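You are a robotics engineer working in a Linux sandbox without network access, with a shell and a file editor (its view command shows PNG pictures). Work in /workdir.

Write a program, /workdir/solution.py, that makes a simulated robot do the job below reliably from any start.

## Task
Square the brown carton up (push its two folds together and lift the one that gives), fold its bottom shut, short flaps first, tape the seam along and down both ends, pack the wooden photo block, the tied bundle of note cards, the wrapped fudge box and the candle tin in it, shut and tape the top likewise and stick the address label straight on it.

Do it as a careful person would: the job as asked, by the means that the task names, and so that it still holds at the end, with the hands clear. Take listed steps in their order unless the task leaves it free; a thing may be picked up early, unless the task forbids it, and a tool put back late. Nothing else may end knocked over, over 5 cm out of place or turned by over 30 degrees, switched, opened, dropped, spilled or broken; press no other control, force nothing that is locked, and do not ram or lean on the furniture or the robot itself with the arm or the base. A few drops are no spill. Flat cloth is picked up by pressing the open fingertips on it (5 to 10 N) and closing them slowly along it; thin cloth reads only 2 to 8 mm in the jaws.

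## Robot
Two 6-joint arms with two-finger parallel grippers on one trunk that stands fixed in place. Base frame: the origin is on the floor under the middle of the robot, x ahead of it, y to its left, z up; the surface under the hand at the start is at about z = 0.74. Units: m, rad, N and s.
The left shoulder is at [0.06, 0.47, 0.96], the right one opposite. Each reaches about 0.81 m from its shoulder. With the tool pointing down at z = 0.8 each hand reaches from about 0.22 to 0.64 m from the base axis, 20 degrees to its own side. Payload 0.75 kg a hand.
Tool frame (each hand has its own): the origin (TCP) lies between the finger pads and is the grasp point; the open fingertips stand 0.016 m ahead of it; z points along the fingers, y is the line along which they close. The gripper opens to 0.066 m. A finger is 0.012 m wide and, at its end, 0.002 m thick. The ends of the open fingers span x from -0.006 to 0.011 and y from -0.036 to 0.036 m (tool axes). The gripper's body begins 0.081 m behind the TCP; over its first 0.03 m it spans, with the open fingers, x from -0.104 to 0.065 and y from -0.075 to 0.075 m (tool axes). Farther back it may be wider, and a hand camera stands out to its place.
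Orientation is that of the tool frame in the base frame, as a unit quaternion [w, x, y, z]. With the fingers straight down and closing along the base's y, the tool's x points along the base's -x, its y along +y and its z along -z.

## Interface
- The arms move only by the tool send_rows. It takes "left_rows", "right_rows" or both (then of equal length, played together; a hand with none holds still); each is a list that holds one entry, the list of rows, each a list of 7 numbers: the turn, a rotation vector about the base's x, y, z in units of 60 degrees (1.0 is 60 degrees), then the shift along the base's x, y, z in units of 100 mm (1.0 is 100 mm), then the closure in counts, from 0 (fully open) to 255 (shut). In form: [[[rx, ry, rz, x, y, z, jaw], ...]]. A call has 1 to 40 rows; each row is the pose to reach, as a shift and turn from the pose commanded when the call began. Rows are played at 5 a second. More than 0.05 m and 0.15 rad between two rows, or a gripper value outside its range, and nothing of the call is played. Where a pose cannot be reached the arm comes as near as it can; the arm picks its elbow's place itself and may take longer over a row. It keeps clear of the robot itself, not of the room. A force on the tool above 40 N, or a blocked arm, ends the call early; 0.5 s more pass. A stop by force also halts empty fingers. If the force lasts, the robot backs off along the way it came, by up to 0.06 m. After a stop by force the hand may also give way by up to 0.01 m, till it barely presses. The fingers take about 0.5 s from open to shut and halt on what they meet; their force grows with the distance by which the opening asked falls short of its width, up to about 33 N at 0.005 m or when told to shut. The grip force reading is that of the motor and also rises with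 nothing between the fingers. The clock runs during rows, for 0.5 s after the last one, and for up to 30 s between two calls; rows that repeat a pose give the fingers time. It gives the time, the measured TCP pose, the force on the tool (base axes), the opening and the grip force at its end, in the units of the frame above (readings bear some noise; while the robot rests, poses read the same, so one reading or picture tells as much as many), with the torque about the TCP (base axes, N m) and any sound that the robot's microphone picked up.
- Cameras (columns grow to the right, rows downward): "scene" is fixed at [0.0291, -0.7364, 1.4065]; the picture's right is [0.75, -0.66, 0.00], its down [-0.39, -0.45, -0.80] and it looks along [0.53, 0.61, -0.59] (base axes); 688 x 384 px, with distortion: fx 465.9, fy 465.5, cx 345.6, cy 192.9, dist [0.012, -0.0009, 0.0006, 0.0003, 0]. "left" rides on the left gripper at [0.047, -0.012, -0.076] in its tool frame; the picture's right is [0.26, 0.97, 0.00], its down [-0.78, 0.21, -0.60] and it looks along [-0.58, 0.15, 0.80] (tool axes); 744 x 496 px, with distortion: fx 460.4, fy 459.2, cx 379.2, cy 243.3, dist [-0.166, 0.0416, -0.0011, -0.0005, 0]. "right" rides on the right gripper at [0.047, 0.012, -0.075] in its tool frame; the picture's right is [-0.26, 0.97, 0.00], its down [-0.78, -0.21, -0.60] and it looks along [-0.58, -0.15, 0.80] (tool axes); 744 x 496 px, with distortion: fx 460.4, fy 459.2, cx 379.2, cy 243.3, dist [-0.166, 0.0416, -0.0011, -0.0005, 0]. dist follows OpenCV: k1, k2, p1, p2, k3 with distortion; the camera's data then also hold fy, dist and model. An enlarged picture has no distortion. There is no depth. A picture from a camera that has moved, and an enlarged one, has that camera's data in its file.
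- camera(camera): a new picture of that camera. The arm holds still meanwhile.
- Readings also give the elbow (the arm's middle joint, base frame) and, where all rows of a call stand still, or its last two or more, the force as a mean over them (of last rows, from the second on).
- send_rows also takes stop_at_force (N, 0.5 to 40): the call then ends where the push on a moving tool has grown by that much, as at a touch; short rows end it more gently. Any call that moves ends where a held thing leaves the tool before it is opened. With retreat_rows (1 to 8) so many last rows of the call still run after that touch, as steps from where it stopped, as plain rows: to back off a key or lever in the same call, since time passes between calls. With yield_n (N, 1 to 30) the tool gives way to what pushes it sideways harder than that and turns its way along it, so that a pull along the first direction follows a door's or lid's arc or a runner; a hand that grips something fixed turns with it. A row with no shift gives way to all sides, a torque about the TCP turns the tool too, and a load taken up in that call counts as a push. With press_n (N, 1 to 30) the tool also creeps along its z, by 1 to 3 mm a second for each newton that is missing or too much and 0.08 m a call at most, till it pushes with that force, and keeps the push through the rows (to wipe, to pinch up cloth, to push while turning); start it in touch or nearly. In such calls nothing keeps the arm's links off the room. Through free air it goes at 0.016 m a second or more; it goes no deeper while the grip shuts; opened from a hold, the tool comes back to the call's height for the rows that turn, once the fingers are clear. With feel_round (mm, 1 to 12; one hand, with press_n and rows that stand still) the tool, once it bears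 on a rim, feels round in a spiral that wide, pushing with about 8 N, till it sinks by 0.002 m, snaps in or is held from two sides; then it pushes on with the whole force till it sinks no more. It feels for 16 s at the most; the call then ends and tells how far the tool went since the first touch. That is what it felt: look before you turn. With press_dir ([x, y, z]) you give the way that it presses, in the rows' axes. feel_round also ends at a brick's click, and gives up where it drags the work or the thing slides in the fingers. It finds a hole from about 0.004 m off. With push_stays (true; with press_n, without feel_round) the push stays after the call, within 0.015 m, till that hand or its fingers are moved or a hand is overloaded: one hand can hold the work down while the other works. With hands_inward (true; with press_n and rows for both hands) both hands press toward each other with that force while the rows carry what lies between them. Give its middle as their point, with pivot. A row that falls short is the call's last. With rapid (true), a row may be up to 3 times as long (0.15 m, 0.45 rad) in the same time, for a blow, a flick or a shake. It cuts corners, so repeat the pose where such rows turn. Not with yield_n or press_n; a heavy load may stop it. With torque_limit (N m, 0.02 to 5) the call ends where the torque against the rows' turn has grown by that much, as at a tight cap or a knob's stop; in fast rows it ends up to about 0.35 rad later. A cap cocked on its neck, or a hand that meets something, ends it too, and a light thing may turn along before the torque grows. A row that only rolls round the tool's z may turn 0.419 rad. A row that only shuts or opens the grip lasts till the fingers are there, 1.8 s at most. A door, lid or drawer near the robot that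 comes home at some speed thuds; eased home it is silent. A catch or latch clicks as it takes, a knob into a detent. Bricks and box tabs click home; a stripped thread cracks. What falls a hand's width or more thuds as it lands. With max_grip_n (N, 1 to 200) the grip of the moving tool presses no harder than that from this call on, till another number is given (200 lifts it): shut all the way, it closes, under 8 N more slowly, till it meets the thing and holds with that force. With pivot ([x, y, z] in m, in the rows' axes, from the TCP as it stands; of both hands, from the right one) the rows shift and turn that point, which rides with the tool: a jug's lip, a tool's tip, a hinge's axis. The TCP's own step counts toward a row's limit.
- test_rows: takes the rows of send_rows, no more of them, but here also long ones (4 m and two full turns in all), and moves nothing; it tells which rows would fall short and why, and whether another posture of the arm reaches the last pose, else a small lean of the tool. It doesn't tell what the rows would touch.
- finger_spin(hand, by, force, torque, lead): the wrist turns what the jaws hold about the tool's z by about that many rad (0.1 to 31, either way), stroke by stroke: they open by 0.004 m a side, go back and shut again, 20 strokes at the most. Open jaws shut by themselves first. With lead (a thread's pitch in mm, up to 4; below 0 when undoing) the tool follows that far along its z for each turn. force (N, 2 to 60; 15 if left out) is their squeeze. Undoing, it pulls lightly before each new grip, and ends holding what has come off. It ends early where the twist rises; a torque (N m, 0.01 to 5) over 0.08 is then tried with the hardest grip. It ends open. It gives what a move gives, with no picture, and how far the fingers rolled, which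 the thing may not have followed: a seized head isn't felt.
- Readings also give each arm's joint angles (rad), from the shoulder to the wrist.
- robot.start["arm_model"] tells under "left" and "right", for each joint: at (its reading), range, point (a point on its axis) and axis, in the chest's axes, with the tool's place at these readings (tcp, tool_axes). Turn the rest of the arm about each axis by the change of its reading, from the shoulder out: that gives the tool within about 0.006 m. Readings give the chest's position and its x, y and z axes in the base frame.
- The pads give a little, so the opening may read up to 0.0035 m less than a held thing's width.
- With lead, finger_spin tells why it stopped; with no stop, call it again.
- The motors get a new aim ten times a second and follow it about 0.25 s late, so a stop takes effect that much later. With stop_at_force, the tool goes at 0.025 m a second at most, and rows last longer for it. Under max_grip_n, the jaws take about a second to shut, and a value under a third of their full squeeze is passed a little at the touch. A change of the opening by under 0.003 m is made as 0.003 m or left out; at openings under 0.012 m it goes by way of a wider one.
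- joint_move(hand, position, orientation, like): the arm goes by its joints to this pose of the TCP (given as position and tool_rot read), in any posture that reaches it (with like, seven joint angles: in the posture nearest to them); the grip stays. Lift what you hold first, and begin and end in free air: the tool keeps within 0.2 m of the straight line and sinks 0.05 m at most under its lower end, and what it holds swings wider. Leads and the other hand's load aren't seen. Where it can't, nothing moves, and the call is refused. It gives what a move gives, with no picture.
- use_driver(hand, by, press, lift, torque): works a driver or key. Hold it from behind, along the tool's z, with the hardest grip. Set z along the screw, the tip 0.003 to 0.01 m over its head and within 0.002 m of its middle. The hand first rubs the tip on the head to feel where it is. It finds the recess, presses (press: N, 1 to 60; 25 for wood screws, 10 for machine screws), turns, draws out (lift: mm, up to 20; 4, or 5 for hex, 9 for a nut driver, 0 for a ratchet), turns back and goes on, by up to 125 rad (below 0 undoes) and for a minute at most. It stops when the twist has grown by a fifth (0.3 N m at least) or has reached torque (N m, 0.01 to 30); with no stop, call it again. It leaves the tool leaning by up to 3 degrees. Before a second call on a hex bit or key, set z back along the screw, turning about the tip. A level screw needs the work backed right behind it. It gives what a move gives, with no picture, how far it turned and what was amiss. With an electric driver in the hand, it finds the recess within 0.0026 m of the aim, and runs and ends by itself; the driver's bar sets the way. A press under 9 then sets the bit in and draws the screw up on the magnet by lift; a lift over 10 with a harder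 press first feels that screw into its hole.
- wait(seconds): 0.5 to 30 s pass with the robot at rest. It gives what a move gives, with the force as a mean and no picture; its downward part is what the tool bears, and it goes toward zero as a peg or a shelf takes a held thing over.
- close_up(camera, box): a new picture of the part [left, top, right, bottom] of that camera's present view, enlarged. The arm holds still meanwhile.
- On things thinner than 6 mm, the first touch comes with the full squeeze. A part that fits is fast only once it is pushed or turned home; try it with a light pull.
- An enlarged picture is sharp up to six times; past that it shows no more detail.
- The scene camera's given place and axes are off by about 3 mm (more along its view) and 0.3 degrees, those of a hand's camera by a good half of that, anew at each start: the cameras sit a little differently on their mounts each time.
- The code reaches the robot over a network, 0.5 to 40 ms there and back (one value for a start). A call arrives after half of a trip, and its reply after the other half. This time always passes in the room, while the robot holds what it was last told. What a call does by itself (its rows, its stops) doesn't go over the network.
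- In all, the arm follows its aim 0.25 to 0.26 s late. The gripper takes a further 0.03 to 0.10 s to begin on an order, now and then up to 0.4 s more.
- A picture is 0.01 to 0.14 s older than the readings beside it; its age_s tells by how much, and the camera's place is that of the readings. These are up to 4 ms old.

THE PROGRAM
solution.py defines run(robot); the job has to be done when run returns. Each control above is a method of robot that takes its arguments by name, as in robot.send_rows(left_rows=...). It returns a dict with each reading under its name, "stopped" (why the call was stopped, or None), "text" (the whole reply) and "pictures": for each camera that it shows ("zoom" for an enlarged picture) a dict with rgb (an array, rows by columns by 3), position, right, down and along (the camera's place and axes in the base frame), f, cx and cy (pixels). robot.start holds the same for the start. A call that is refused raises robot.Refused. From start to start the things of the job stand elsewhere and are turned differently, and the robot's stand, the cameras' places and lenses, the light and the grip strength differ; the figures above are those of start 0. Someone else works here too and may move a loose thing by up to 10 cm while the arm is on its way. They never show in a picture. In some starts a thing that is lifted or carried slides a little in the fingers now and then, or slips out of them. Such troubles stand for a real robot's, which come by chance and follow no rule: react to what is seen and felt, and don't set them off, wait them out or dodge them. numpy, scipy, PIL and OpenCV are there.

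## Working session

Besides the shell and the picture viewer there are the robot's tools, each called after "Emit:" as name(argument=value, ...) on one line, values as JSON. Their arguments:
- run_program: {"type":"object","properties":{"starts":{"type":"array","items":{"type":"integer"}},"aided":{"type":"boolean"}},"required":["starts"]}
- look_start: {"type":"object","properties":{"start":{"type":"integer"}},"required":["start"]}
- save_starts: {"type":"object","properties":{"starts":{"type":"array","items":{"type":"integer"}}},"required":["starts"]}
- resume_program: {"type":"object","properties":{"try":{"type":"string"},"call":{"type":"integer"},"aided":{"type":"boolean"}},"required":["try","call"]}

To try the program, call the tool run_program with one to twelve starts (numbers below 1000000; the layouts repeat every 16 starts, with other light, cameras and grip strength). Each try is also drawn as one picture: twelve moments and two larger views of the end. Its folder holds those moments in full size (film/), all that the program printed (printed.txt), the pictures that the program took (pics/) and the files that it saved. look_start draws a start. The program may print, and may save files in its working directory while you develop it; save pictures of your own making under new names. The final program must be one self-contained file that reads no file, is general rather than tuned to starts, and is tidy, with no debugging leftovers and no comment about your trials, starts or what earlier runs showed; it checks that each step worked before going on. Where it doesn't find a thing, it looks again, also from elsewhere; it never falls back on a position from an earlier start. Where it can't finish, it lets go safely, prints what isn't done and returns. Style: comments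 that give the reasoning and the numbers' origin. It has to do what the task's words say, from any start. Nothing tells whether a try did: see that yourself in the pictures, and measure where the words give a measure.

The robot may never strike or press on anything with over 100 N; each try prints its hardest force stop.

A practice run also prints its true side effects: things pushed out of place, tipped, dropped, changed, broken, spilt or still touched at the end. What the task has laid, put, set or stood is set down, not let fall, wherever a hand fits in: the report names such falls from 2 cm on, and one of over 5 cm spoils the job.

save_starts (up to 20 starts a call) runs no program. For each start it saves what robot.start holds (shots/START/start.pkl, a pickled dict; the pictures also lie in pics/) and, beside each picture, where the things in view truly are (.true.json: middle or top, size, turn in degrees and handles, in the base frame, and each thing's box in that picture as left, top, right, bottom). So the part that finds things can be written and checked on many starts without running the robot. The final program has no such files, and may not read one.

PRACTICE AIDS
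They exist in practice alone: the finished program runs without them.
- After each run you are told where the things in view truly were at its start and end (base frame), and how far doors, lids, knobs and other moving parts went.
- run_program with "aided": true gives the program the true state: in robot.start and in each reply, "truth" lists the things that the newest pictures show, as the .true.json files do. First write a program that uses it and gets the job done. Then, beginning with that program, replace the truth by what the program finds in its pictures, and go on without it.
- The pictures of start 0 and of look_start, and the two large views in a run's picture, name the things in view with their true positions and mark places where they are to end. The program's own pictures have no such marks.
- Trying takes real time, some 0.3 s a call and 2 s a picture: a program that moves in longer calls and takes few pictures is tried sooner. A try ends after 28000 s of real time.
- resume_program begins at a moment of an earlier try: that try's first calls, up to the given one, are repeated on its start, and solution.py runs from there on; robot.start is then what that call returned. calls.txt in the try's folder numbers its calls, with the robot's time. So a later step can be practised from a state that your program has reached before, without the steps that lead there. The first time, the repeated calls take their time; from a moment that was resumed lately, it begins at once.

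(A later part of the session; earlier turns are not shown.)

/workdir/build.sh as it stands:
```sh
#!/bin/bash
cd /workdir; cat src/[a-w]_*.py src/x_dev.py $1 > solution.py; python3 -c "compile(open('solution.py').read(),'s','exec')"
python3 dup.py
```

```bash
cd /workdir; cat src/a_base.py src/c_room.py src/d_arm.py
```

```text
import collections
import contextlib
import copy
import functools
import itertools
import math

import numpy as np
import cv2
from scipy.linalg import block_diag
from scipy.sparse.csgraph import shortest_path
from scipy.spatial import cKDTree
from scipy.spatial.transform import Rotation

X, Y, Z = np.eye(3)
DEG = math.pi / 180
SIDES = ("left", "right")
TABLE = 0.74
OPEN, SHUT = 0.066, 0.0  # openings of the jaws


class Failed(Exception):
    """A step did not work out."""


class Moved(Failed):
    """A thing isn't where it was, so the step has to be planned anew."""


class NoRoom(Failed):
    """No plan was found, so trying again is of no use."""


def vec(*a):
    return np.array(a, float)


def unit(v):
    v = np.asarray(v, float)
    return v / (np.linalg.norm(v) + 1e-12)


def rot(axis, angle=None):
    """Rotation matrix from an axis and angle, or from a rotation vector."""
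    v = np.asarray(axis, float) if angle is None else unit(axis) * angle
    return cv2.Rodrigues(v.reshape(3, 1).copy())[0]


def rot_x(a):
    c, s = math.cos(a), math.sin(a)
    return np.array([[1, 0, 0], [0, c, -s], [0, s, c]])


def rot_y(a):
    c, s = math.cos(a), math.sin(a)
    return np.array([[c, 0, s], [0, 1, 0], [-s, 0, c]])


def rot_z(a):
    c, s = math.cos(a), math.sin(a)
    return np.array([[c, -s, 0], [s, c, 0], [0, 0, 1]])


def rotvec(R):
    return Rotation.from_matrix(R).as_rotvec()


def pose(p=(0, 0, 0), R=None):
    T = np.eye(4)
    T[:3, 3] = p
    if R is not None:
        T[:3, :3] = R
    return T


def inv(T):
    return pose(-T[:3, :3].T @ T[:3, 3], T[:3, :3].T)


def apply(T, p):
    return np.asarray(p, float) @ T[:3, :3].T + T[:3, 3]


def shifted(T, d):
    return pose(T[:3, 3] + d, T[:3, :3])


def aim(z, y):
    """Tool axes with the fingers along z, closing as nearly along y as that allows."""
    z = unit(z)
    x = unit(cross(y, z))
    return np.column_stack([x, cross(z, x), z])


def blend(A, B, s):
    R = rot(rotvec(B[:3, :3] @ A[:3, :3].T) * s) @ A[:3, :3]
    return pose(A[:3, 3] + s * (B[:3, 3] - A[:3, 3]), R)


def gap(A, B):
    """Distance and angle between two poses."""
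    return np.linalg.norm(B[:3, 3] - A[:3, 3]), np.linalg.norm(rotvec(B[:3, :3] @ A[:3, :3].T))


def line(A, B, step=0.025, turn=0.1):
    """Poses from A (left out) to B in even steps."""
    d, a = gap(A, B)
    n = max(1, math.ceil(d / step), math.ceil(a / turn))
    return [blend(A, B, (i + 1) / n) for i in range(n)]


def wrap(a, period=2 * math.pi):
    return (a + period / 2) % period - period / 2


def cross(a, b):
    return vec(a[1] * b[2] - a[2] * b[1], a[2] * b[0] - a[0] * b[2], a[0] * b[1] - a[1] * b[0])


def heading(a):
    return vec(math.cos(a), math.sin(a), 0)


class Solid:
    """A box with half sizes `half` at the pose T; `round_` rounds its upright edges, up to a cylinder."""

    def __init__(self, T, half, round_=0.0):
        self.T, self.half, self.round = T, np.array(half, float), round_

    def distance(self, points):
        q = np.abs((points - self.T[:3, 3]) @ self.T[:3, :3]) - self.half
        xy = q[:, :2] + self.round
        flat = np.linalg.norm(np.maximum(xy, 0), axis=1) + np.minimum(xy.max(1), 0) - self.round
        return np.hypot(np.maximum(flat, 0), np.maximum(q[:, 2], 0)) + np.minimum(np.maximum(flat, q[:, 2]), 0)

    def moved(self, T):
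        return Solid(T @ self.T, self.half, self.round)

    def grown(self, by):
        return Solid(self.T, np.maximum(self.half + by, 1e-4), self.round and self.round + by)

    def skin(self, step=0.02):
        """Points on the surface."""
        grid = np.stack(np.meshgrid(*[np.linspace(-h, h, math.ceil(2 * h / step) + 1) for h in self.half]), -1)
        p = grid.reshape(-1, 3)
        p = p[(np.abs(p) > self.half - 1e-9).any(1)]
        core = np.clip(p[:, :2], self.round - self.half[:2], self.half[:2] - self.round)
        out = p[:, :2] - core
        p[:, :2] = core + out * np.minimum(1, self.round / (np.linalg.norm(out, axis=1, keepdims=True) + 1e-9))
        return apply(self.T, p)

    def hides(self, eye, points):
        """Which of the points lie behind this solid, seen from `eye`."""
        a, d = apply(inv(self.T), eye), (points - eye) @ self.T[:3, :3] + 1e-12
        t = np.sort([(-self.half - a) / d, (self.half - a) / d], axis=0)
        near, far = t[0].max(1), np.minimum(t[1].min(1), 1)
        hit = (near < far) & (far > 0)
        if self.round:
            hit &= self.distance(eye + (points - eye) * ((near + far) / 2)[:, None]) < 0
        return hit

    def edges(self, eye, step):
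        """The edges that face `eye`, cut into pieces: both ends of each piece, in own axes."""
        e, h = apply(inv(self.T), eye), self.half
        lines = []
        if self.round:
            a = np.linspace(0, 2 * math.pi, max(12, round(2 * math.pi * h[0] / step)) + 1)
            rim = np.c_[np.cos(a), np.sin(a), 0 * a] * h[0]
            for s in (-1, 1):
                ends = rim + Z * s * h[2]
                lines += [(p, q) for p, q in zip(ends, ends[1:]) if s * e[2] > h[2] or (e - p)[:2] @ p[:2] > 0]
                side = h[0] * heading(math.atan2(e[1], e[0]) + s * math.acos(min(1, h[0] / math.hypot(e[0], e[1]))))
                lines.append((side - Z * h[2], side + Z * h[2]))
        else:
            for k, s, t in itertools.product(range(3), (-1, 1), (-1, 1)):
                i, j = (k + 1) % 3, (k + 2) % 3
                if h[k] > 0.004 and (s * e[i] > h[i] or t * e[j] > h[j]):
                    lines.append(np.roll([(-1, s, t), (1, s, t)], k, axis=1) * h)
        cuts = [np.linspace(p, q, max(1, round(np.linalg.norm(q - p) / step)) + 1) for p, q in lines]
        return np.concatenate([np.stack([c[:-1], c[1:]], 1) for c in cuts] or [np.zeros((0, 2, 3))])


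def block(x0, x1, y0, y1, z0, z1):
    return Solid(pose(vec(x0 + x1, y0 + y1, z0 + z1) / 2), vec(x1 - x0, y1 - y0, z1 - z0) / 2)


def drum(x, y, radius, z0, z1):
    return Solid(pose(vec(x, y, (z0 + z1) / 2)), (radius, radius, (z1 - z0) / 2), radius)


def rod(a, b, half):
    return Solid(pose((a + b) / 2, aim(b - a, Y + 0.1 * X)), (half, half, np.linalg.norm(b - a) / 2 + half / 2))


def put(parts, T):
    return [part.moved(T) for part in parts]


def on_table(x, y, yaw, z=0.0):
    return pose((x, y, TABLE + z), rot_z(yaw))


def place_of(T):
    return vec(T[0, 3], T[1, 3], math.atan2(T[1, 0], T[0, 0]))


def spread_out(p, places):
    """A thing's points p as they lie at each of many places (x, y, yaw)."""
    c, s = np.cos(places[:, 2:]), np.sin(places[:, 2:])
    return np.stack(np.broadcast_arrays(places[:, :1] + c * p[:, 0] - s * p[:, 1],
                                        places[:, 1:2] + s * p[:, 0] + c * p[:, 1], TABLE + p[:, 2]), -1)


TIP = 0.016  # the fingertips stand this far ahead of the TCP
# A finger in sections: distance behind its tip, half width along the tool's x, thickness along y.
FINGER = [(0.0, 0.006, 0.002), (0.068, 0.028, 0.028), (0.09, 0.02, 0.03)]
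# The rest of the hand in tool axes, from the data sheet's bounds: finger rail, hand camera, bracket, motors.
HAND = [block(-0.02, 0.02, -0.075, 0.075, -0.102, -0.076), block(0.028, 0.065, -0.026, 0.026, -0.097, -0.064),
        block(-0.104, -0.062, -0.022, 0.022, -0.14, -0.095), block(-0.07, 0.0, -0.022, 0.022, -0.16, -0.125),
        block(-0.028, 0.028, -0.032, 0.032, -0.22, -0.1)]
HAND_SKIN = np.concatenate([part.skin(0.025) for part in HAND])


@functools.lru_cache(maxsize=64)
def finger_skin(width, beyond=0.0):
    """Points on both fingers in tool axes, from `beyond` behind the tips on."""
    back, half, thick = np.transpose(FINGER)
    return np.array([(s * np.interp(b, back, half), side * (width / 2 + t * np.interp(b, back, thick)), TIP - b)
                     for b in (0.0, 0.01, 0.02, 0.035, 0.05, 0.068, 0.09) if b >= beyond
                     for s in (-1, 0, 1) for t in (0, 1) for side in (-1, 1)])


def clearance(points, solids, enough=0.05):
    """How near the points come to the solids; any distance over `enough` counts as that."""
    low, high = points.min(0, initial=math.inf), points.max(0, initial=-math.inf)
    for solid in solids:
        size = np.abs(solid.T[:3, :3]) @ solid.half
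        if np.maximum(low - solid.T[:3, 3] - size, solid.T[:3, 3] - size - high).max() < max(enough, 0):
            enough = min(enough, solid.distance(points).min())
    return enough


# A soft joint comes to rest short of its aim: by its friction (rad, against the way it last moved) and by its
# share of the weight (rad per N m). Both are this arm type's figures, from commanded against read angles.
FRICTION_LAG = vec(4.3, 11.0, 9.3, 3.5, 2.7, 5.5) * 1e-3
WEIGHT_LAG = vec(0.0, 2.0, 2.1, 12.0, 7.7, 0.0) * 1e-3
SOFTNESS = vec(13.5, 4.0, 4.5, 13.0, 6.0, 50.0) * 1e-3  # rad per N m that a joint gives under a push


def at_tip(p, R):
    """The tool pose that puts the fingertips at p."""
    return pose(p - R[:, 2] * TIP, R)


def tip_of(T):
    return T[:3, 3] + T[:3, 2] * TIP


def hand_at(p, toward_x, toward_y, closing):
    """The fingertips at p, pointing down, with the hand leaning toward x and y by these angles (degrees)."""
    return at_tip(vec(*p), aim(-vec(math.tan(toward_x * DEG), math.tan(toward_y * DEG), 1), closing))


def joint_gap(a, b):
    """The length of a move by the joints; the first three carry the hand farther."""
    return np.abs((b - a) * vec(1.6, 1.6, 1.6, 1, 1, 1)).max(-1)


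def joint_line(a, b, step=0.12):
    """Joint angles from a (left out) to b, by default in steps that fit a row each."""
    return np.linspace(a, b, max(1, math.ceil(joint_gap(a, b) / step)) + 1)[1:]


def quaternion(R):
    x, y, z, w = Rotation.from_matrix(R).as_quat()
    return [float(w), float(x), float(y), float(z)]


class Arm:
    """One arm. `read` and `cmd` are in the motors' terms; `pose` and `goal` are true poses in the room."""

    def __init__(self, side, start):
        self.side = side
        self.motors, self.chain = (Chain(start["arm_model"][side], np.array(start["chest position"]), side)
                                   for _ in range(2))  # as the readings have it, and as it truly stands
        self.offset = np.zeros(6)  # true minus read joint angles, found by calibration
        self.way = np.zeros(6)  # -1..1: the way each joint last moved
        self.trim = np.zeros(6)  # what settling has added to the command
        self.carry()
        self.relax()
        self.jaw = OPEN
        self.astray = True  # the robot's commanded pose is known only roughly; at the start the arm has sagged from it
        self.take(start)
        self.mount = inv(self.read) @ View(start["pictures"][side]).T
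        self.rest()

    def take(self, reply):
        s = self.side
        w, x, y, z = reply[s + "_tool_rot"]
        self.read = pose(reply[s + "_position"], Rotation.from_quat([x, y, z, w]).as_matrix())
        joints = np.delete(np.array(reply[s + "_joint angles"]), 2) * self.chain.sign
        self.flip = joints[4] < 0
        q = self.motors.ik(self.read, self.flip)
        self.q_read = joints if q is None or np.abs(q - joints).max() > 0.02 else q
        self.force = np.array(reply[s + "_contact_force"])
        self.torque = np.array(reply[s + "_ft_torque"])
        self.width = reply[s + "_gripper_width"]

    @property
    def q(self):
        return self.q_read + self.offset

    @property
    def pose(self):
        return self.chain.fk(self.q)

    @property
    def tip(self):
        return tip_of(self.pose)

    @property
    def lag(self):
        """How far the tool is from where it was sent."""
        return self.pose[:3, 3] - self.goal[:3, 3]

    def rest(self):
        """The commanded pose is the measured one, as after a stop."""
        self.cmd, self.goal, self.q_goal = self.read.copy(), self.pose, self.q
        self.way, self.trim = np.zeros(6), np.zeros(6)

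    def ease(self, T, flip=False):
        """How far the joints stay from their limits at this pose (rad); below 0 it is out of reach."""
        q = self.chain.ik(T, flip)
        return -1.0 if q is None else min(self.chain.margin(q - self.offset), abs(q[4]) - 0.15)

    def skin(self, q, width):
        """Points on the hand, on what it holds and round the forearm, which is about 0.07 m thick."""
        elbow, wrist, T, axes = self.chain.links(q)
        forearm = np.linspace(wrist, elbow, 7)[:, None] + 0.038 * np.array([-Z, axes[1], -axes[1]])
        return np.r_[apply(T, np.r_[HAND_SKIN, finger_skin(width), self.held]), forearm.reshape(-1, 3)]

    @property
    def solids(self):
        elbow, wrist, T, _ = self.chain.links(self.q)
        back, half, thick = np.transpose(FINGER)
        fingers = [block(-np.interp(b, back, half), np.interp(b, back, half),
                         *sorted(side * (self.width / 2 + vec(0, np.interp(b, back, thick)))), TIP - b, TIP - b + 0.023)
                   for b in (0.023, 0.046, 0.069, 0.092) for side in (-1, 1)]
        return put(HAND + fingers, T) + [rod(wrist, elbow, 0.04), rod(elbow, self.chain.shoulder, 0.045)]

    def carry(self, thing=None, grasp=np.eye(4), load=0.0):
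        """Note what the hand holds, the tool's pose in that thing's axes, and its mass."""
        self.thing, self.grasp, self.load = thing, grasp, load
        parts = put(thing.parts, inv(grasp)) if thing else []
        self.held = np.concatenate([part.skin(0.03) for part in parts] or [np.zeros((0, 3))])
        self.load_at = self.held.mean(0) if thing else np.zeros(3)

    @property
    def cargo(self):
        return put(self.thing.parts, self.pose @ inv(self.grasp)) if self.thing else []

    def relax(self):
        self.push, self.push_at = np.zeros(3), vec(0, 0, TIP)  # the force that the tool is to exert, and where

    def command(self, T):
        """The motor angles to ask for so that the tool comes to rest at the true pose T."""
        q = self.chain.ik(T, self.flip)
        if q is None or self.chain.margin(q - self.offset) < -0.1:
            raise Failed(f"the {self.side} arm can't reach {np.round(T[:3, 3], 3)}")
        self.way = np.clip(self.way + (q - self.q_goal) / 0.003, -1, 1)
        self.trim *= np.exp(-np.abs(q - self.q_goal) / 0.1)
        self.goal, self.q_goal = T, q
        sag = WEIGHT_LAG * self.chain.weight_torques(q, self.load, self.load_at)
        give = SOFTNESS * self.chain.push_torques(q, self.push, self.push_at)
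        q = q - self.offset - sag + give + FRICTION_LAG * self.way + self.trim
        return np.clip(q, self.chain.low + 0.01, self.chain.high - 0.01)


class Rig:
    """The robot: both arms, moved by true poses, and the cameras."""

    def __init__(self, robot):
        self.robot = robot
        self.left, self.right = self.arms = [Arm(side, robot.start) for side in SIDES]
        self.heard = ""  # the sounds of the last call

    def call(self, name, **args):
        reply = getattr(self.robot, name)(**args)
        self.heard = "".join(row for row in reply["text"].split("\n") if row.startswith("heard"))
        if "left_position" in reply:
            for arm in self.arms:
                arm.take(reply)
        return reply

    def play(self, paths, jaws=None, pushes=None, **options):
        """Move arms along lists of true poses, together; `jaws` gives new openings, `pushes` a push for each pose."""
        count = max(len(p) for p in paths.values())
        jaws = {arm: (jaws or {}).get(arm, arm.jaw) for arm in paths}
        steps = []
        last = {arm: arm.cmd for arm in paths}
        for i in range(count):
            for arm in pushes or ():
                arm.push = pushes[arm][i]
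            to = {arm: arm.motors.fk(arm.command(p[min(i, len(p) - 1)])) for arm, p in paths.items()}
            # A row may be 0.05 m and 0.15 rad long.
            n = max(len(line(last[arm], to[arm], 0.048, 0.145)) for arm in paths)
            steps += [{arm: blend(last[arm], to[arm], (k + 1) / n) for arm in paths} for k in range(n)]
            last = to
        for i in range(0, len(steps), 40):
            args = {}
            for arm in paths:
                rows = [np.r_[rotvec(s[arm][:3, :3] @ arm.cmd[:3, :3].T) / (60 * DEG),
                              (s[arm][:3, 3] - arm.cmd[:3, 3]) * 10, round(255 * (1 - jaws[arm] / OPEN))].tolist()
                        for s in steps[i:i + 40]]
                args[arm.side + "_rows"] = [rows]
            reply = self.call("send_rows", **args, **options)
            for arm in paths:
                arm.cmd, arm.jaw = steps[i:i + 40][-1][arm], jaws[arm]
            self.check(reply)

    def check(self, reply):
        if reply["stopped"] or "out of reach" in reply["text"]:
            for arm in self.arms:
                arm.rest()
                arm.astray = True
            raise Failed(f"a move ended early: {reply['stopped'] or 'out of reach'}")

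    def go(self, arm, *poses, step=0.025, turn=0.1, jaw=None, **options):
        """Straight lines through the poses."""
        path = []
        for T in poses:
            path += line(path[-1] if path else arm.goal, T, step, turn)
        self.play({arm: path}, None if jaw is None else {arm: jaw}, **options)

    def both(self, left, right, step=0.025, turn=0.1, jaws=None, **options):
        goals = dict(zip(self.arms, (left, right)))
        n = max(len(line(arm.goal, T, step, turn)) for arm, T in goals.items())
        self.play({arm: [blend(arm.goal, T, (i + 1) / n) for i in range(n)] for arm, T in goals.items()},
                  jaws, **options)

    def shift(self, arm, d, **options):
        self.go(arm, shifted(arm.goal, d), **options)

    def grip(self, arm, jaw, **options):
        self.play({arm: [arm.goal]}, {arm: jaw}, **options)

    def swing(self, arm, T):
        """Through free air by the joints, which keeps off the wrist's singular line."""
        q = arm.chain.ik(T, arm.flip)
        if q is None:
            raise Failed(f"the {arm.side} arm can't reach {np.round(T[:3, 3], 3)}")
        self.play({arm: [arm.chain.fk(p) for p in joint_line(arm.q_goal, q)]})

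    def jump(self, arm, q):
        """A short joint_move. It can bend the wrist the other way, and it sets the commanded pose anew."""
        before, arm.flip = arm.flip, q[4] < 0
        try:
            asked = arm.command(arm.chain.fk(q))
        finally:
            arm.flip = before
        arm.cmd, arm.astray = arm.motors.fk(asked), False
        like = np.insert(asked * arm.chain.sign, 2, 0).tolist()
        self.check(self.call("joint_move", hand=arm.side, position=arm.cmd[:3, 3].tolist(),
                             orientation=quaternion(arm.cmd[:3, :3]), like=like))

    def regain(self):
        """Make sure that the commanded poses are known."""
        for arm in self.arms:
            if arm.astray:
                self.jump(arm, arm.q - vec(0, 0.05, 0, 0, 0, 0))

    def settle(self, *arms, within=0.0015, tries=2):
        """In free air: trim the command until the readings say that the tool is at its goal."""
        for _ in range(tries):
            off = [arm for arm in arms if np.linalg.norm(arm.lag) > within]
            if not off:
                return
            for arm in off:
                miss = np.clip(arm.q_goal - arm.q, -0.04, 0.04)
                # A joint that must turn back has to cross its friction band first.
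                back = (miss * arm.way < 0) & (np.abs(miss) > 0.002)
                arm.trim += np.where(miss * arm.way < 0, 0, 0.8 * miss)
                arm.way = np.where(back, 0.8 * np.sign(miss), arm.way)
            self.play({arm: [arm.goal] for arm in off})

    def look(self, source):
        """A picture from an arm's camera or, with None, from the scene camera; a hand's has its true pose."""
        name = source.side if source else "scene"
        return self.placed(View(self.call("camera", camera=name)["pictures"][name]), source)

    def zoom(self, source, box):
        reply = self.call("close_up", camera=source.side if source else "scene", box=[int(b) for b in box])
        return self.placed(View(reply["pictures"]["zoom"]), source)

    def placed(self, view, source):
        view.arm = source
        if source:
            view.q_read, view.width = source.q_read.copy(), source.width
            view.T = source.pose @ source.mount
        return view
```

```bash
cd /workdir; tail -12 runs/097_start47/out.txt; printf "RESUME=[('090_start34',4)]\nSTOP=5\n" > ex/e57.py; ./build.sh ex/e57.py
```

```text
[348]   saw box [ 0.388 -0.081] [-87.  90.  90.  90.  90.  90.] sup 0.84 err [-2.1 -0.2] 0.8 | bb=90 fb=90 lb=90 lw=90 rb=90 @find<see_box<slide_box
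[373]   saw box [ 0.385 -0.079] [-87.  90.   0.  -0.   1.  -1.] sup 0.74 err [-2.  -0.2] -0.0 | bb=90 fb=90 lb=90 lw=90 rb=90 @find<see_box<turn_over
[374] spy  [  0.387  -0.079 -87.   ] bb=90 fb=90 lb=90 lw=90 rb=90
   turn_over done, cpu 6
== mark 9 call 374 t 926
END
```

Emit:
resume_program(try="090_start34", call=134, aided=true)

```text
start 34: the program ran to its end; ended at 371 s after 51 calls; force stops 0; side effects: none; picture: runs/098_start34/film.png
truly, at the start (base frame, m): brown carton middle [0.482, -0.1, 0.742], turned -77.0 degrees; wooden photo block middle [0.345, 0.038, 0.752], turned -90.0 degrees; brown carton inside top [0.441, -0.109, 0.813], turned -77.0 degrees; tied bundle of note cards middle [0.474, 0.099, 0.75], turned -127.0 degrees; wrapped fudge box middle [0.369, 0.159, 0.757], turned -38.0 degrees; candle tin middle [0.493, 0.222, 0.757], turned 71.0 degrees; address label middle [0.643, 0.127, 0.815], turned -69.0 degrees; brown carton left bottom flap middle [0.397, -0.089, 0.748], turned to 0.0 degrees (shut 90.0, open 0.0); brown carton front bottom flap middle [0.4, -0.119, 0.742], turned to 0.0 degrees (shut 90.0, open 0.0); brown carton back bottom flap middle [0.432, -0.255, 0.751], turned to 0.0 degrees (shut 90.0, open 0.0); brown carton left wall middle [0.475, -0.07, 0.748], turned to 2.0 degrees (shut 90.0, open 0.0); brown carton right bottom flap middle [0.443, -0.283, 0.744], turned to -0.0 degrees (shut 90.0, open 0.0); brown carton back wall middle [0.514, -0.236, 0.751], turned to 178.0 degrees (shut 90.0, open 0.0); brown carton right wall middle [0.521, -0.265, 0.744], turned to 2.0 degrees (shut 90.0, open 0.0); label feeder middle [0.667, 0.136, 0.777], turned -69.0 degrees; brown carton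 left top flap middle [0.553, -0.052, 0.748], turned to 0.0 degrees (shut 90.0, open 0.0)
truly, at the end (base frame, m): brown carton middle [0.347, -0.059, 0.859], turned -110.0 degrees; wooden photo block middle [0.331, 0.215, 0.752], turned -1.0 degrees; brown carton inside top [0.414, -0.084, 0.901], turned -110.0 degrees; tied bundle of note cards middle [0.407, 0.263, 0.75], turned -90.0 degrees; wrapped fudge box middle [0.583, 0.26, 0.757], turned 0.0 degrees; address label middle [0.643, 0.127, 0.815], turned -69.0 degrees; brown carton right bottom flap middle [0.38, -0.177, 0.939], turned to 0.0 degrees (shut 90.0, open 0.0); brown carton front bottom flap middle [0.347, -0.059, 0.943], turned to 0.1 degrees (shut 90.0, open 0.0); brown carton left bottom flap middle [0.451, 0.013, 0.939], turned to 0.0 degrees (shut 90.0, open 0.0); brown carton back bottom flap middle [0.483, -0.105, 0.943], turned to 0.0 degrees (shut 90.0, open 0.0); brown carton right wall middle [0.38, -0.178, 0.859], turned to 91.6 degrees (shut 90.0, open 0.0); brown carton left wall middle [0.451, 0.013, 0.859], turned to 91.6 degrees (shut 90.0, open 0.0); brown carton back wall middle [0.483, -0.105, 0.859], turned to 88.4 degrees (shut 90.0, open 0.0); brown carton right top flap middle [0.38, -0.177, 0.779], turned to -0.0 degrees (shut 90.0, open 0.0); brown carton front top flap middle [0.347, -0.059, 0.775], turned to 0.1 degrees (shut 90.0, open 0.0); brown carton left top flap middle [0.451, 0.013, 0.779], turned to 0.0 degrees (shut 90.0, open 0.0)
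truly, parts that move: brown carton left bottom flap turns from 90 (shut) to 0 (open) degrees: 0 at the start, 0 to 0 on the way, 0 at the end; brown carton front bottom flap turns from 90 (shut) to 0 (open) degrees: 0 at the start, 0 to 0.1 on the way, 0.1 at the end; brown carton back bottom flap turns from 90 (shut) to 0 (open) degrees: 0 at the start, 0 to 0 on the way, 0 at the end; brown carton left wall turns from 90 (shut) to 0 (open) degrees: 2 at the start, 2 to 129.1 on the way, 91.6 at the end; brown carton right bottom flap turns from 90 (shut) to 0 (open) degrees: -0 at the start, -0 to -0 on the way, 0 at the end; brown carton back wall turns from 90 (shut) to 0 (open) degrees: 178 at the start, 50.9 to 178 on the way, 88.4 at the end; brown carton right wall turns from 90 (shut) to 0 (open) degrees: 2 at the start, 2 to 129.1 on the way, 91.6 at the end; brown carton left top flap turns from 90 (shut) to 0 (open) degrees: 0 at the start, 0 to 0 on the way, 0 at the end
```

```bash
cd /workdir; cat src/g_things.py src/i_carry.py
```

```text
def patch(x0, x1, y0, y1, z, n=5, m=5):
    """An even grid of points on a level rectangle."""
    return np.array([(x, y, z) for x in np.linspace(x0, x1, n) for y in np.linspace(y0, y1, m)])


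def ring(x, y, radius, z, n=16):
    return np.array([vec(x, y, z) + radius * heading(a) for a in np.arange(n) * 2 * math.pi / n])


def outline(a, b, z, n=6):
    """Points round a level rectangle with the half sizes a and b."""
    return np.array([p for s in (-1, 1) for t in np.linspace(-1, 1, 2 * n + 1)[1::2]
                     for p in ((s * a, t * b, z), (t * a, s * b, z))])


class Thing:
    """Something rigid on the table. `parts` and `spots` are in its own axes, with the origin on the table."""

    def __init__(self, name, parts, spots, yaws, grid, least, details=(), clutter=()):
        self.name, self.parts, self.spots, self.yaws, self.grid = name, parts, spots, yaws, grid
        self.least = least  # the edge support and the colour score from which it counts as seen
        self.details = list(details)  # spots that are worth a test only near the thing
        self.clutter = list(clutter)  # parts that stand in the way but show no clean edges
        self.place = None  # x, y, yaw; None while it isn't known to lie on the table
        self.fallen = False  # it has slipped from the fingers, and its place is only a guess

    @property
    def T(self):
        return on_table(*self.place)

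    @property
    def solids(self):
        return put(self.parts + self.clutter, self.T)

    def moved(self, T):
        """The same thing in another posture or at another level."""
        other = copy.copy(self)
        other.parts, other.clutter = put(self.parts, T), put(self.clutter, T)
        other.spots, other.details = ([(paint, weight, apply(T, p)) for paint, weight, p in spots]
                                      for spots in (self.spots, self.details))
        return other

    def check(self, pictures, place, reach=0.006):
        """Whether the pictures show the thing at about this place; if so, its exact place is noted."""
        turn = 0.1 if self.yaws[1] > self.yaws[0] else 1e-4
        fit = Fit(pictures, lambda p: put(self.parts, on_table(*p)), place, (0.01, 0.01, turn), reach)
        return self.accept(fit, colour_match(pictures, self.spots, fit.p[None])[0])

    def accept(self, fit, colour):
        seen = fit.support > self.least[0] and colour > self.least[1]
        if seen:
            self.place = fit.p
        return seen

    def find(self, pictures, low, high):
        """The same for anywhere between two corners."""
        step, turn = self.grid
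        place = search(pictures, self.spots, (*low, self.yaws[0]), (*high, self.yaws[1]), (step, step, turn))
        if self.details:
            place = search(pictures, self.spots + self.details, (*place[:2] - 0.02, self.yaws[0]),
                           (*place[:2] + 0.02, self.yaws[1]), (0.004, 0.004, 9 * DEG))
        return self.check(pictures, place, step / 4)


class Ware(Thing):
    """A thing to pack; its x runs across its narrow side. Without a length it is round."""

    def __init__(self, name, width, length, height, paint, least):
        self.width, self.height, self.round = width, height, length is None
        self.grip_level = height - (0.012 if height < 0.03 else 0.014)
        a, b = width / 2, (length or width) / 2
        self.bay = block(-a - 0.018, a + 0.018, -0.015, 0.015, 0, height)  # with the room that the fingers need
        if self.round:
            part, yaws, details = drum(0, 0, a, 0, height), (0, 0), [("edge", 1, ring(0, 0, a, height))]
            spots = [(paint, 1, ring(0, 0, 0.65 * a, height, 10)), (paint, -0.5, ring(0, 0, a + 0.012, height, 10))]
        else:
            part, yaws = block(-a, a, -b, b, 0, height), (-90 * DEG, 90 * DEG)
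            spots = [(paint, 1, patch(-0.6 * a, 0.6 * a, -0.7 * b, 0.7 * b, height, 2, 4)),
                     (paint, -0.5, outline(a + 0.012, b + 0.012, height, 2))]
            details = [("edge", 1.5, outline(a, b, height)), ("edge", -0.7, outline(a + 0.009, b + 0.009, height / 2))]
        super().__init__(name, [part], spots, yaws, (0.012, 60 * DEG), (0.55, least), details)


def wares():
    """In the order of packing. Only a part of the photo is of one colour."""
    return [Ware("photo block", 0.054, 0.076, 0.024, "photo", 0.04), Ware("note cards", 0.052, 0.074, 0.020, "mint", 0.3),
            Ware("fudge box", 0.050, 0.068, 0.034, "pink", 0.3), Ware("candle tin", 0.052, None, 0.035, "purple", 0.3)]


def flat_carton():
    """Its x runs from the left fold to the right one; the bottom flaps lie toward -y, the robot's side."""
    spots = [("card", 1, np.r_[outline(0.155, 0.105, 0.006, 4), patch(-0.08, 0.08, -0.04, 0.04, 0.006, 2, 2)]),
             ("card", -1, outline(0.185, 0.133, 0.004, 4))]
    parts = [block(-0.171, 0.171, -0.048, 0.048, 0, 0.007), block(-0.169, 0.169, -0.119, 0.119, 0, 0.0069)]
    return Thing("flat carton", parts, spots, (-140 * DEG, -40 * DEG), (0.025, 12 * DEG), (0.38, 0.4))


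GUN_AXIS = 0.029  # height of the lying gun's middle plane


def tape_gun():
    """The origin is under the roller, x points from the handle to the roller, y to the side of the tape roll."""
    parts = [block(-0.294, -0.167, 0.021, 0.042, 0.012, 0.046), drum(-0.1055, 0.060, 0.054, 0.005, 0.054),
             drum(0, 0, 0.012, 0.004, 0.054)]
    spots = [("red", 1, ring(-0.1055, 0.060, 0.025, 0.055, 8)), ("orange", 1, ring(-0.1055, 0.060, 0.046, 0.054, 10)),
             ("red", 1, patch(-0.285, -0.175, 0.028, 0.035, 0.046, 6, 2)),
             ("red", -0.5, patch(-0.285, -0.175, 0.0, 0.063, 0.03, 4, 2))]
    return Thing("tape gun", parts, spots, (-60 * DEG, 60 * DEG), (0.016, 10 * DEG), (0.55, 1.8),
                 clutter=[block(-0.18, 0.0, 0.0, 0.06, 0, 0.054)])


LABEL_LEVEL = 0.075


def address_label():
    """The label on its feeder; x runs along it, from the end that stands out."""
    z = LABEL_LEVEL
    rim = np.r_[patch(-0.01, 0.075, -0.049, 0.049, z, 5, 2), patch(0.072, 0.072, -0.03, 0.03, z, 1, 4)]
    inner = patch(-0.045, 0.045, -0.03, 0.03, z, 5, 3)
    spots = [("light", 1, inner), ("light", -1, rim), ("slate", 1, rim), ("slate", -0.5, inner)]
    details = [("edge", 1, outline(0.057, 0.038, z)), ("light", 1, outline(0.054, 0.035, z))]
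    return Thing("address label", [block(-0.057, 0.057, -0.038, 0.038, z - 0.0004, z)], spots, (-60 * DEG, 60 * DEG),
                 (0.012, 12 * DEG), (0.52, 0.6), details, [block(-0.034, 0.086, -0.06, 0.06, 0, z - 0.001)])


def straight_edge(pictures, low, high, span, across):
    """Find a long straight edge at the table's level that crosses the axis `across` (0 or 1) between low and high.

    Gives where it crosses, in the middle of the span.
    """
    places, along = np.arange(low, high, 0.002), np.linspace(*span, 14)
    slopes = np.arange(-4, 4.1, 0.5) * DEG
    points = np.zeros((len(slopes), len(places), len(along), 3)) + TABLE
    points[..., across] = places[:, None] + slopes[:, None, None] * (along - along.mean())
    points[..., 1 - across] = along
    step, count = 0, 0
    for picture in pictures:
        (a, seen_a), (b, seen_b) = (picture.pixels(points + s * 0.003 * np.eye(3)[across]) for s in (-1, 1))
        seen = seen_a & seen_b & (sample(picture.paint("card"), b if across == 0 else a) < 0.3)
        step = step + np.clip(sample(picture.light, b) - sample(picture.light, a), -0.25, 0.25) * seen
        count = count + seen
    score = step.sum(2) / (count.sum(2) + 10) * (1 if across == 0 else -1)
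    return places[np.unravel_index(score.argmax(), score.shape)[1]], score.max() / 0.25


CARD = 0.0035  # the card's thickness
LONG, WIDE = 0.1 + CARD / 2, 0.07 + CARD / 2  # from the box's middle to the middle planes of its walls
FLAP = 0.07
FOOT = block(-LONG, LONG, -WIDE, WIDE, 0, 0.01)
RIM_BOTTOM_UP, RIM_UPRIGHT = 0.167, 0.098  # height of the long flaps' creases; the short ones' lie 4 mm lower


class Box:
    """The squared carton, standing. Its x runs along the seam, toward the robot's right."""

    name = "box"

    def __init__(self, place, rim, flaps=(0, 0, 0, 0)):
        self.place, self.rim = vec(*place), rim
        self.taped = False
        self.corner = 90 * DEG  # angle from the long walls to the short ones
        self.flaps = vec(*flaps) * DEG  # inward angles of the upper flaps at -x, +x (short) and -y, +y (long)

    @property
    def T(self):
        return on_table(*self.place)

    @property
    def top(self):
        return self.rim + CARD / 2

    @property
    def to_fold(self):
        """The angle from its x to the diagonal through the two edges that were the flat carton's folds."""
        return math.atan2(WIDE * math.sin(self.corner), LONG + WIDE * math.cos(self.corner))

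    @property
    def state(self):
        return np.r_[self.place, self.corner, self.flaps]

    @property
    def parts(self):
        return self.model(np.r_[0, 0, 0, self.state[3:]], 0)

    @property
    def solids(self):
        return self.model(self.state)

    def model(self, p, level=TABLE):
        """The four walls, then their flaps. Taped shut, it is one block and the tape, which is 0.048 m wide."""
        if self.taped:
            u, v = LONG + CARD / 2, WIDE + CARD / 2
            parts = [block(-u, u, -v, v, 0, self.top), block(-u, u, -0.024, 0.024, self.top - 0.06, self.top)]
            return put(parts, pose((p[0], p[1], level), rot_z(p[2])))
        u, v = X * LONG, heading(p[3]) * WIDE
        walls, flaps = [], []
        for middle, along, hinge, angle in zip((-u, u, -v, v), (-v, v, u, -u), self.rim - vec(4, 4, 0, 0) / 1e3, p[4:]):
            F = pose((p[0], p[1], level), rot_z(p[2])) @ pose(middle + Z * hinge, rot_z(math.atan2(along[1], along[0])))
            half = np.linalg.norm(along)
            walls.append(block(-half, half, -CARD / 2, CARD / 2, -hinge, 0).moved(F))
            flaps.append(block(CARD - half, half - CARD, -CARD / 2, CARD / 2, 0, FLAP).moved(F @ pose(R=rot_x(-angle))))
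        return walls + flaps

    def fit(self, pictures, within, loose):
        """The best fit up to `within` from where the box is thought to be; the flaps in `loose` may stand anyhow."""
        spread = np.r_[0.01, 0.01, 0.1, 0.1, [0.15 if k in loose else 0.05 for k in range(4)]]
        spots = [("card", 1, np.concatenate([part.grown(-0.004).skin(0.05)[::2] for part in self.parts]))]
        span = vec(within, within, 0.15 + 3 * within)
        place = search(pictures, spots, self.place - span, self.place + span, (0.014, 0.014, 0.12))
        guesses = [self.state, np.r_[place, self.state[3:]]]
        if within > 0.05:  # then it may also be turned, or out of square about a diagonal that stays
            guesses += [guesses[1] + np.r_[0, 0, turn - 0.4 * shear, shear, 0, 0, 0, 0] for turn in (-0.5, -0.25, 0, 0.25, 0.5)
                        for shear in ([0] if self.taped else [-0.6, -0.3, 0, 0.3])]
        fits = [Fit(pictures, self.model, guess, spread, 0.008) for guess in guesses]
        state = max(fits, key=lambda fit: fit.support).p
        for k in () if self.taped else loose:
            tries = [np.r_[state[:4 + k], a, state[5 + k:]] for a in np.arange(-90, 111, 4) * DEG]
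            # Print and other creases give any angle marks of about 0.5, so only what lies above that counts.
            state = max(tries, key=lambda p: (edge_marks(pictures, self.model(p), 0.0025, [4 + k]) - 0.6).sum() -
                        abs(p[4 + k] - self.flaps[k]))
        return max(fits + [Fit(pictures, self.model, state, spread, 0.004)], key=lambda fit: fit.support)

    def find(self, pictures, within, loose=()):
        """Whether the box shows; if so, its state is noted. With loose flaps, the tape may have failed to hold them."""
        fit = self.fit(pictures, within, loose)
        if self.taped and loose:
            sprung = Box(self.place, self.rim, (90, 90, 50, 50)).fit(pictures, within, loose)
            if sprung.support > fit.support and sprung.p[6:].min() < 75 * DEG:
                fit, self.taped = sprung, False
        return self.accept(fit)

    def accept(self, fit):
        seen = fit.support > 0.58
        if seen:
            self.place, self.corner, self.flaps = fit.p[:3], fit.p[3], fit.p[4:]
        return seen


PEEK = pose((0.045, 0, -0.1))  # from a grasp to where the camera sees the thing clear of the fingers


def grasps(ware):
    """Pairs (cost, tool pose in the ware's axes) for taking it across its narrow side, by its upper part."""
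    return [(abs(lean) / 100 + abs(side) / 25, at_tip(Z * ware.grip_level, R))
            for turn in range(0, 360, 30 if ware.round else 180) for lean in range(-24, 25, 8) for side in (-7, 0, 7)
            for R in [rot_z(turn * DEG) @ aim(-Z, X) @ rot_y(lean * DEG) @ rot_x(side * DEG)]]


def grasp_merit(bench, arm, ware, T):
    """The fingers must keep off what is to stay in place, but may brush a loose neighbour."""
    sweep = Sweep(Hand(arm, P, ware.width + 0.012) for P in (T, shifted(T, 0.035 * Z), T @ PEEK))
    loose = bench.solids(t for t in bench.wares + [bench.flat] if t is not ware)
    merit = sweep.merit([solid.grown(0.003) for solid in bench.fixtures()] + bench.solids([bench.box]), 0.012)
    return merit if merit <= 0 else min(merit, (clearance(sweep.points, loose) + 0.003) / 0.01)


def holds_on(bench, ware):
    """Each arm's best few ways to take a ware where it lies: pairs (cost, (arm, grasp))."""
    holds = []
    for arm in bench.arms:
        rated = [(cost, grasp_merit(bench, arm, ware, ware.T @ G), G) for cost, G in grasps(ware)]
        holds += sorted(((cost + 1 - merit, (arm, G)) for cost, merit, G in rated if merit > 0), key=lambda p: p[0])[:10]
    return holds


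def pick_up(bench, arm, ware, G):
    bench.park(bench.other(arm))
    bench.travel(arm, ware.T @ G @ PEEK, jaw=OPEN)
    bench.confirm(ware, bench.picture(arm, ware))
    T = ware.T @ G
    bench.go(arm, shifted(T, 0.03 * Z), jaw=ware.width + 0.012)
    bench.settle(arm)
    bench.go(arm, T, step=0.01)
    if arm.lag[2] < 0.005:
        bench.grip(arm, SHUT, max_grip_n=12)  # 5 times the heaviest ware's need, and too little to dent a box
    if not -0.006 < arm.width - ware.width < 0.004:
        bench.grip(arm, ware.width + 0.012)
        bench.shift(arm, 0.05 * Z)
        raise Failed(f"the fingers miss the {ware.name}")
    bench.hold(arm, ware, G, 0.08)
    bench.shift(arm, 0.03 * Z, step=0.015)


def put_down(bench, arm, T, on_top=False):
    """Lower the held ware to the tool pose T, let go and rise. Tells whether it got down, not onto another thing.

    It may have slid in the fingers by as much as they reach down its sides, and then lands that much earlier.
    """
    ware = arm.thing
    for height in (0.022, 0.011, 0):
        bench.go(arm, shifted(T, height * Z), step=0.012 if height else 0.005)
        if arm.lag[2] > 0.007:
            break
        if height:
            bench.settle(arm, tries=1)
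    down = arm.pose[2, 3] - T[2, 3] < 0.016
    if not (down or on_top):
        bench.shift(arm, 0.03 * Z)
        raise Failed(f"the {ware.name} comes down on something")
    bench.release(arm, ware.width + 0.008)
    bench.shift(arm, 0.035 * Z, step=0.012)
    return down


def move_ware(bench, ware, places, use=lambda place: 1):
    """Take a ware to the best of the pairs (cost, place); use(place) tells how well a place serves."""
    options = [(a + b, (*hold, place)) for a, hold in holds_on(bench, ware) for b, place in places]

    def merit(option):
        arm, G, place = option
        value = 1.4 * grasp_merit(bench, arm, ware, on_table(*place) @ G) - 0.4  # here there is a choice, so no tight fit
        return value if value <= 0 else min(value, use(place))

    arm, G, place = choose(options, merit, f"moving the {ware.name}")
    pick_up(bench, arm, ware, G)
    T = on_table(*place) @ G
    bench.travel(arm, shifted(T, 0.03 * Z))
    put_down(bench, arm, T)


def free_places(bench, ware, busy, cost):
    """The best places, by cost(places), for a ware: on the table, off the points `busy` and with room for fingers."""
    places = np.stack(np.meshgrid(np.arange(bench.front + 0.03, 0.62, 0.012), np.arange(-0.3, bench.edge - 0.03, 0.012),
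                                  np.arange(0, 180, 45) * DEG), -1).reshape(-1, 3)
    body, bays = (spread_out(part.skin(0.02), places) for part in (ware.parts[0], ware.bay))

    def room(points, solids):
        flat = points.reshape(-1, 3)
        return np.min([solid.distance(flat) for solid in solids], axis=0).reshape(len(places), -1).min(1)

    def off(points):
        return cKDTree(np.r_[points[:, :2], [[9, 9]]]).query(body[..., :2])[0].min(1)

    others = [other for other in bench.wares if other is not ware and other.place is not None]
    loose = bench.solids(others + [bench.flat, bench.box])
    inside = np.minimum(body[..., 0].min(1) - bench.front, bench.edge - body[..., 1].max(1))
    free = (inside > 0.008) & (off(busy) > 0.016) & (room(body, loose) > 0.008) & (room(body, bench.fixtures()) > 0.02)
    hemmed = room(body, [other.bay.moved(other.T) for other in others] + TRUNK) < 0
    costs = cost(places) + 0.3 * (off(bench.wanted) < 0.02) + 0.3 * (room(bays, loose) < 0) + 0.3 * hemmed
    best = np.flatnonzero(free)[np.argsort(costs[free])]
    # Neighbouring places are alike, so beyond the first few only every fifth is kept.
    return [(costs[i], places[i]) for i in np.r_[best[:20], best[20:300:5]]]


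def move_aside(bench, ware, busy):
    """Off the points `busy`, and to the left where there is room."""
    if clearance(busy, ware.solids) < 0.01:
        move_ware(bench, ware, free_places(bench, ware, busy, lambda p: 0.5 * (bench.edge - p[:, 1])))


def clear_table(bench):
    """The wares are easiest to get at while the carton lies flat, so they go now where no step will meet them."""
    for ware in sorted(bench.wares, key=lambda ware: -ware.place[1]):
        with contextlib.suppress(NoRoom):
            bench.attempt(move_aside, ware, bench.wanted)


def make_room(bench, sweep):
    """Move the wares that are in the way of a step aside."""
    for _ in range(10):
        blocking = [ware for ware in bench.wares if ware.place is not None and clearance(sweep.low, ware.solids) < 0.01]
        if not blocking:
            return
        costs = {ware: min([cost for cost, _ in holds_on(bench, ware)], default=9) for ware in blocking}
        bench.attempt(move_aside, min(blocking, key=lambda ware: costs[ware] - 3 * ware.place[1]), sweep.low)
    raise Failed("the wares stay in the way")


def plan_shove(bench, thing, place, holds):
    """Plan to slide a thing to a place with one of the holds: pairs (cost, hands in the thing's axes).

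    Gives the hands and the stations on the way, and clears that way.
    """
    A, B = thing.T, on_table(*place)
    aside = [shifted(A, d) for d in (0.04 * Y, -0.04 * Y, -0.04 * X)]
    vias = [[], [pose(B[:3, 3], A[:3, :3])], [pose(A[:3, 3], B[:3, :3])]] + [[via] for via in aside]

    def sweep(option):
        hands, stations = option
        way = [A] + [F for a, b in zip([A] + stations, stations) for F in line(a, b, 0.03, 0.15)]
        return (Sweep(hand._replace(T=F @ shifted(hand.T, 0.045 * Z) @ pose(-0.03 * Z)) for F in (A, B) for hand in hands) +
                Sweep((hand._replace(T=F @ hand.T) for F in way for hand in hands),
                      (part.moved(F) for F in way[1:] for part in thing.parts)))

    fixtures = [solid.grown(-0.004) for solid in bench.fixtures()]  # the carton may lie right beside them at first
    options = [(cost + 0.05 * len(via), (hands, via + [B])) for cost, hands in holds for via in vias]
    option = choose(options, lambda option: sweep(option).merit(fixtures, 0.015), f"moving the {thing.name}")
    make_room(bench, sweep(option))
    return option


def shove(bench, thing, hands, stations):
    """The hands have hold of the thing; take it through the stations. Their pushes turn with it."""
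    way = [F for a, b in zip([thing.T] + stations, stations) for F in line(a, b, 0.012, 0.06)]
    bench.play({hand.arm: [F @ hand.T for F in way] for hand in hands},
               pushes={hand.arm: [(F @ inv(thing.T))[:3, :3] @ hand.arm.push for F in way] for hand in hands})
    bench.settle(*(hand.arm for hand in hands), within=0.004, tries=1)
    thing.place = place_of(way[-1])


def is_at(thing, place, slack=1.0):
    distance, angle = gap(thing.T, on_table(*place))
    return distance < 0.012 * slack and angle < 5 * DEG * slack
```

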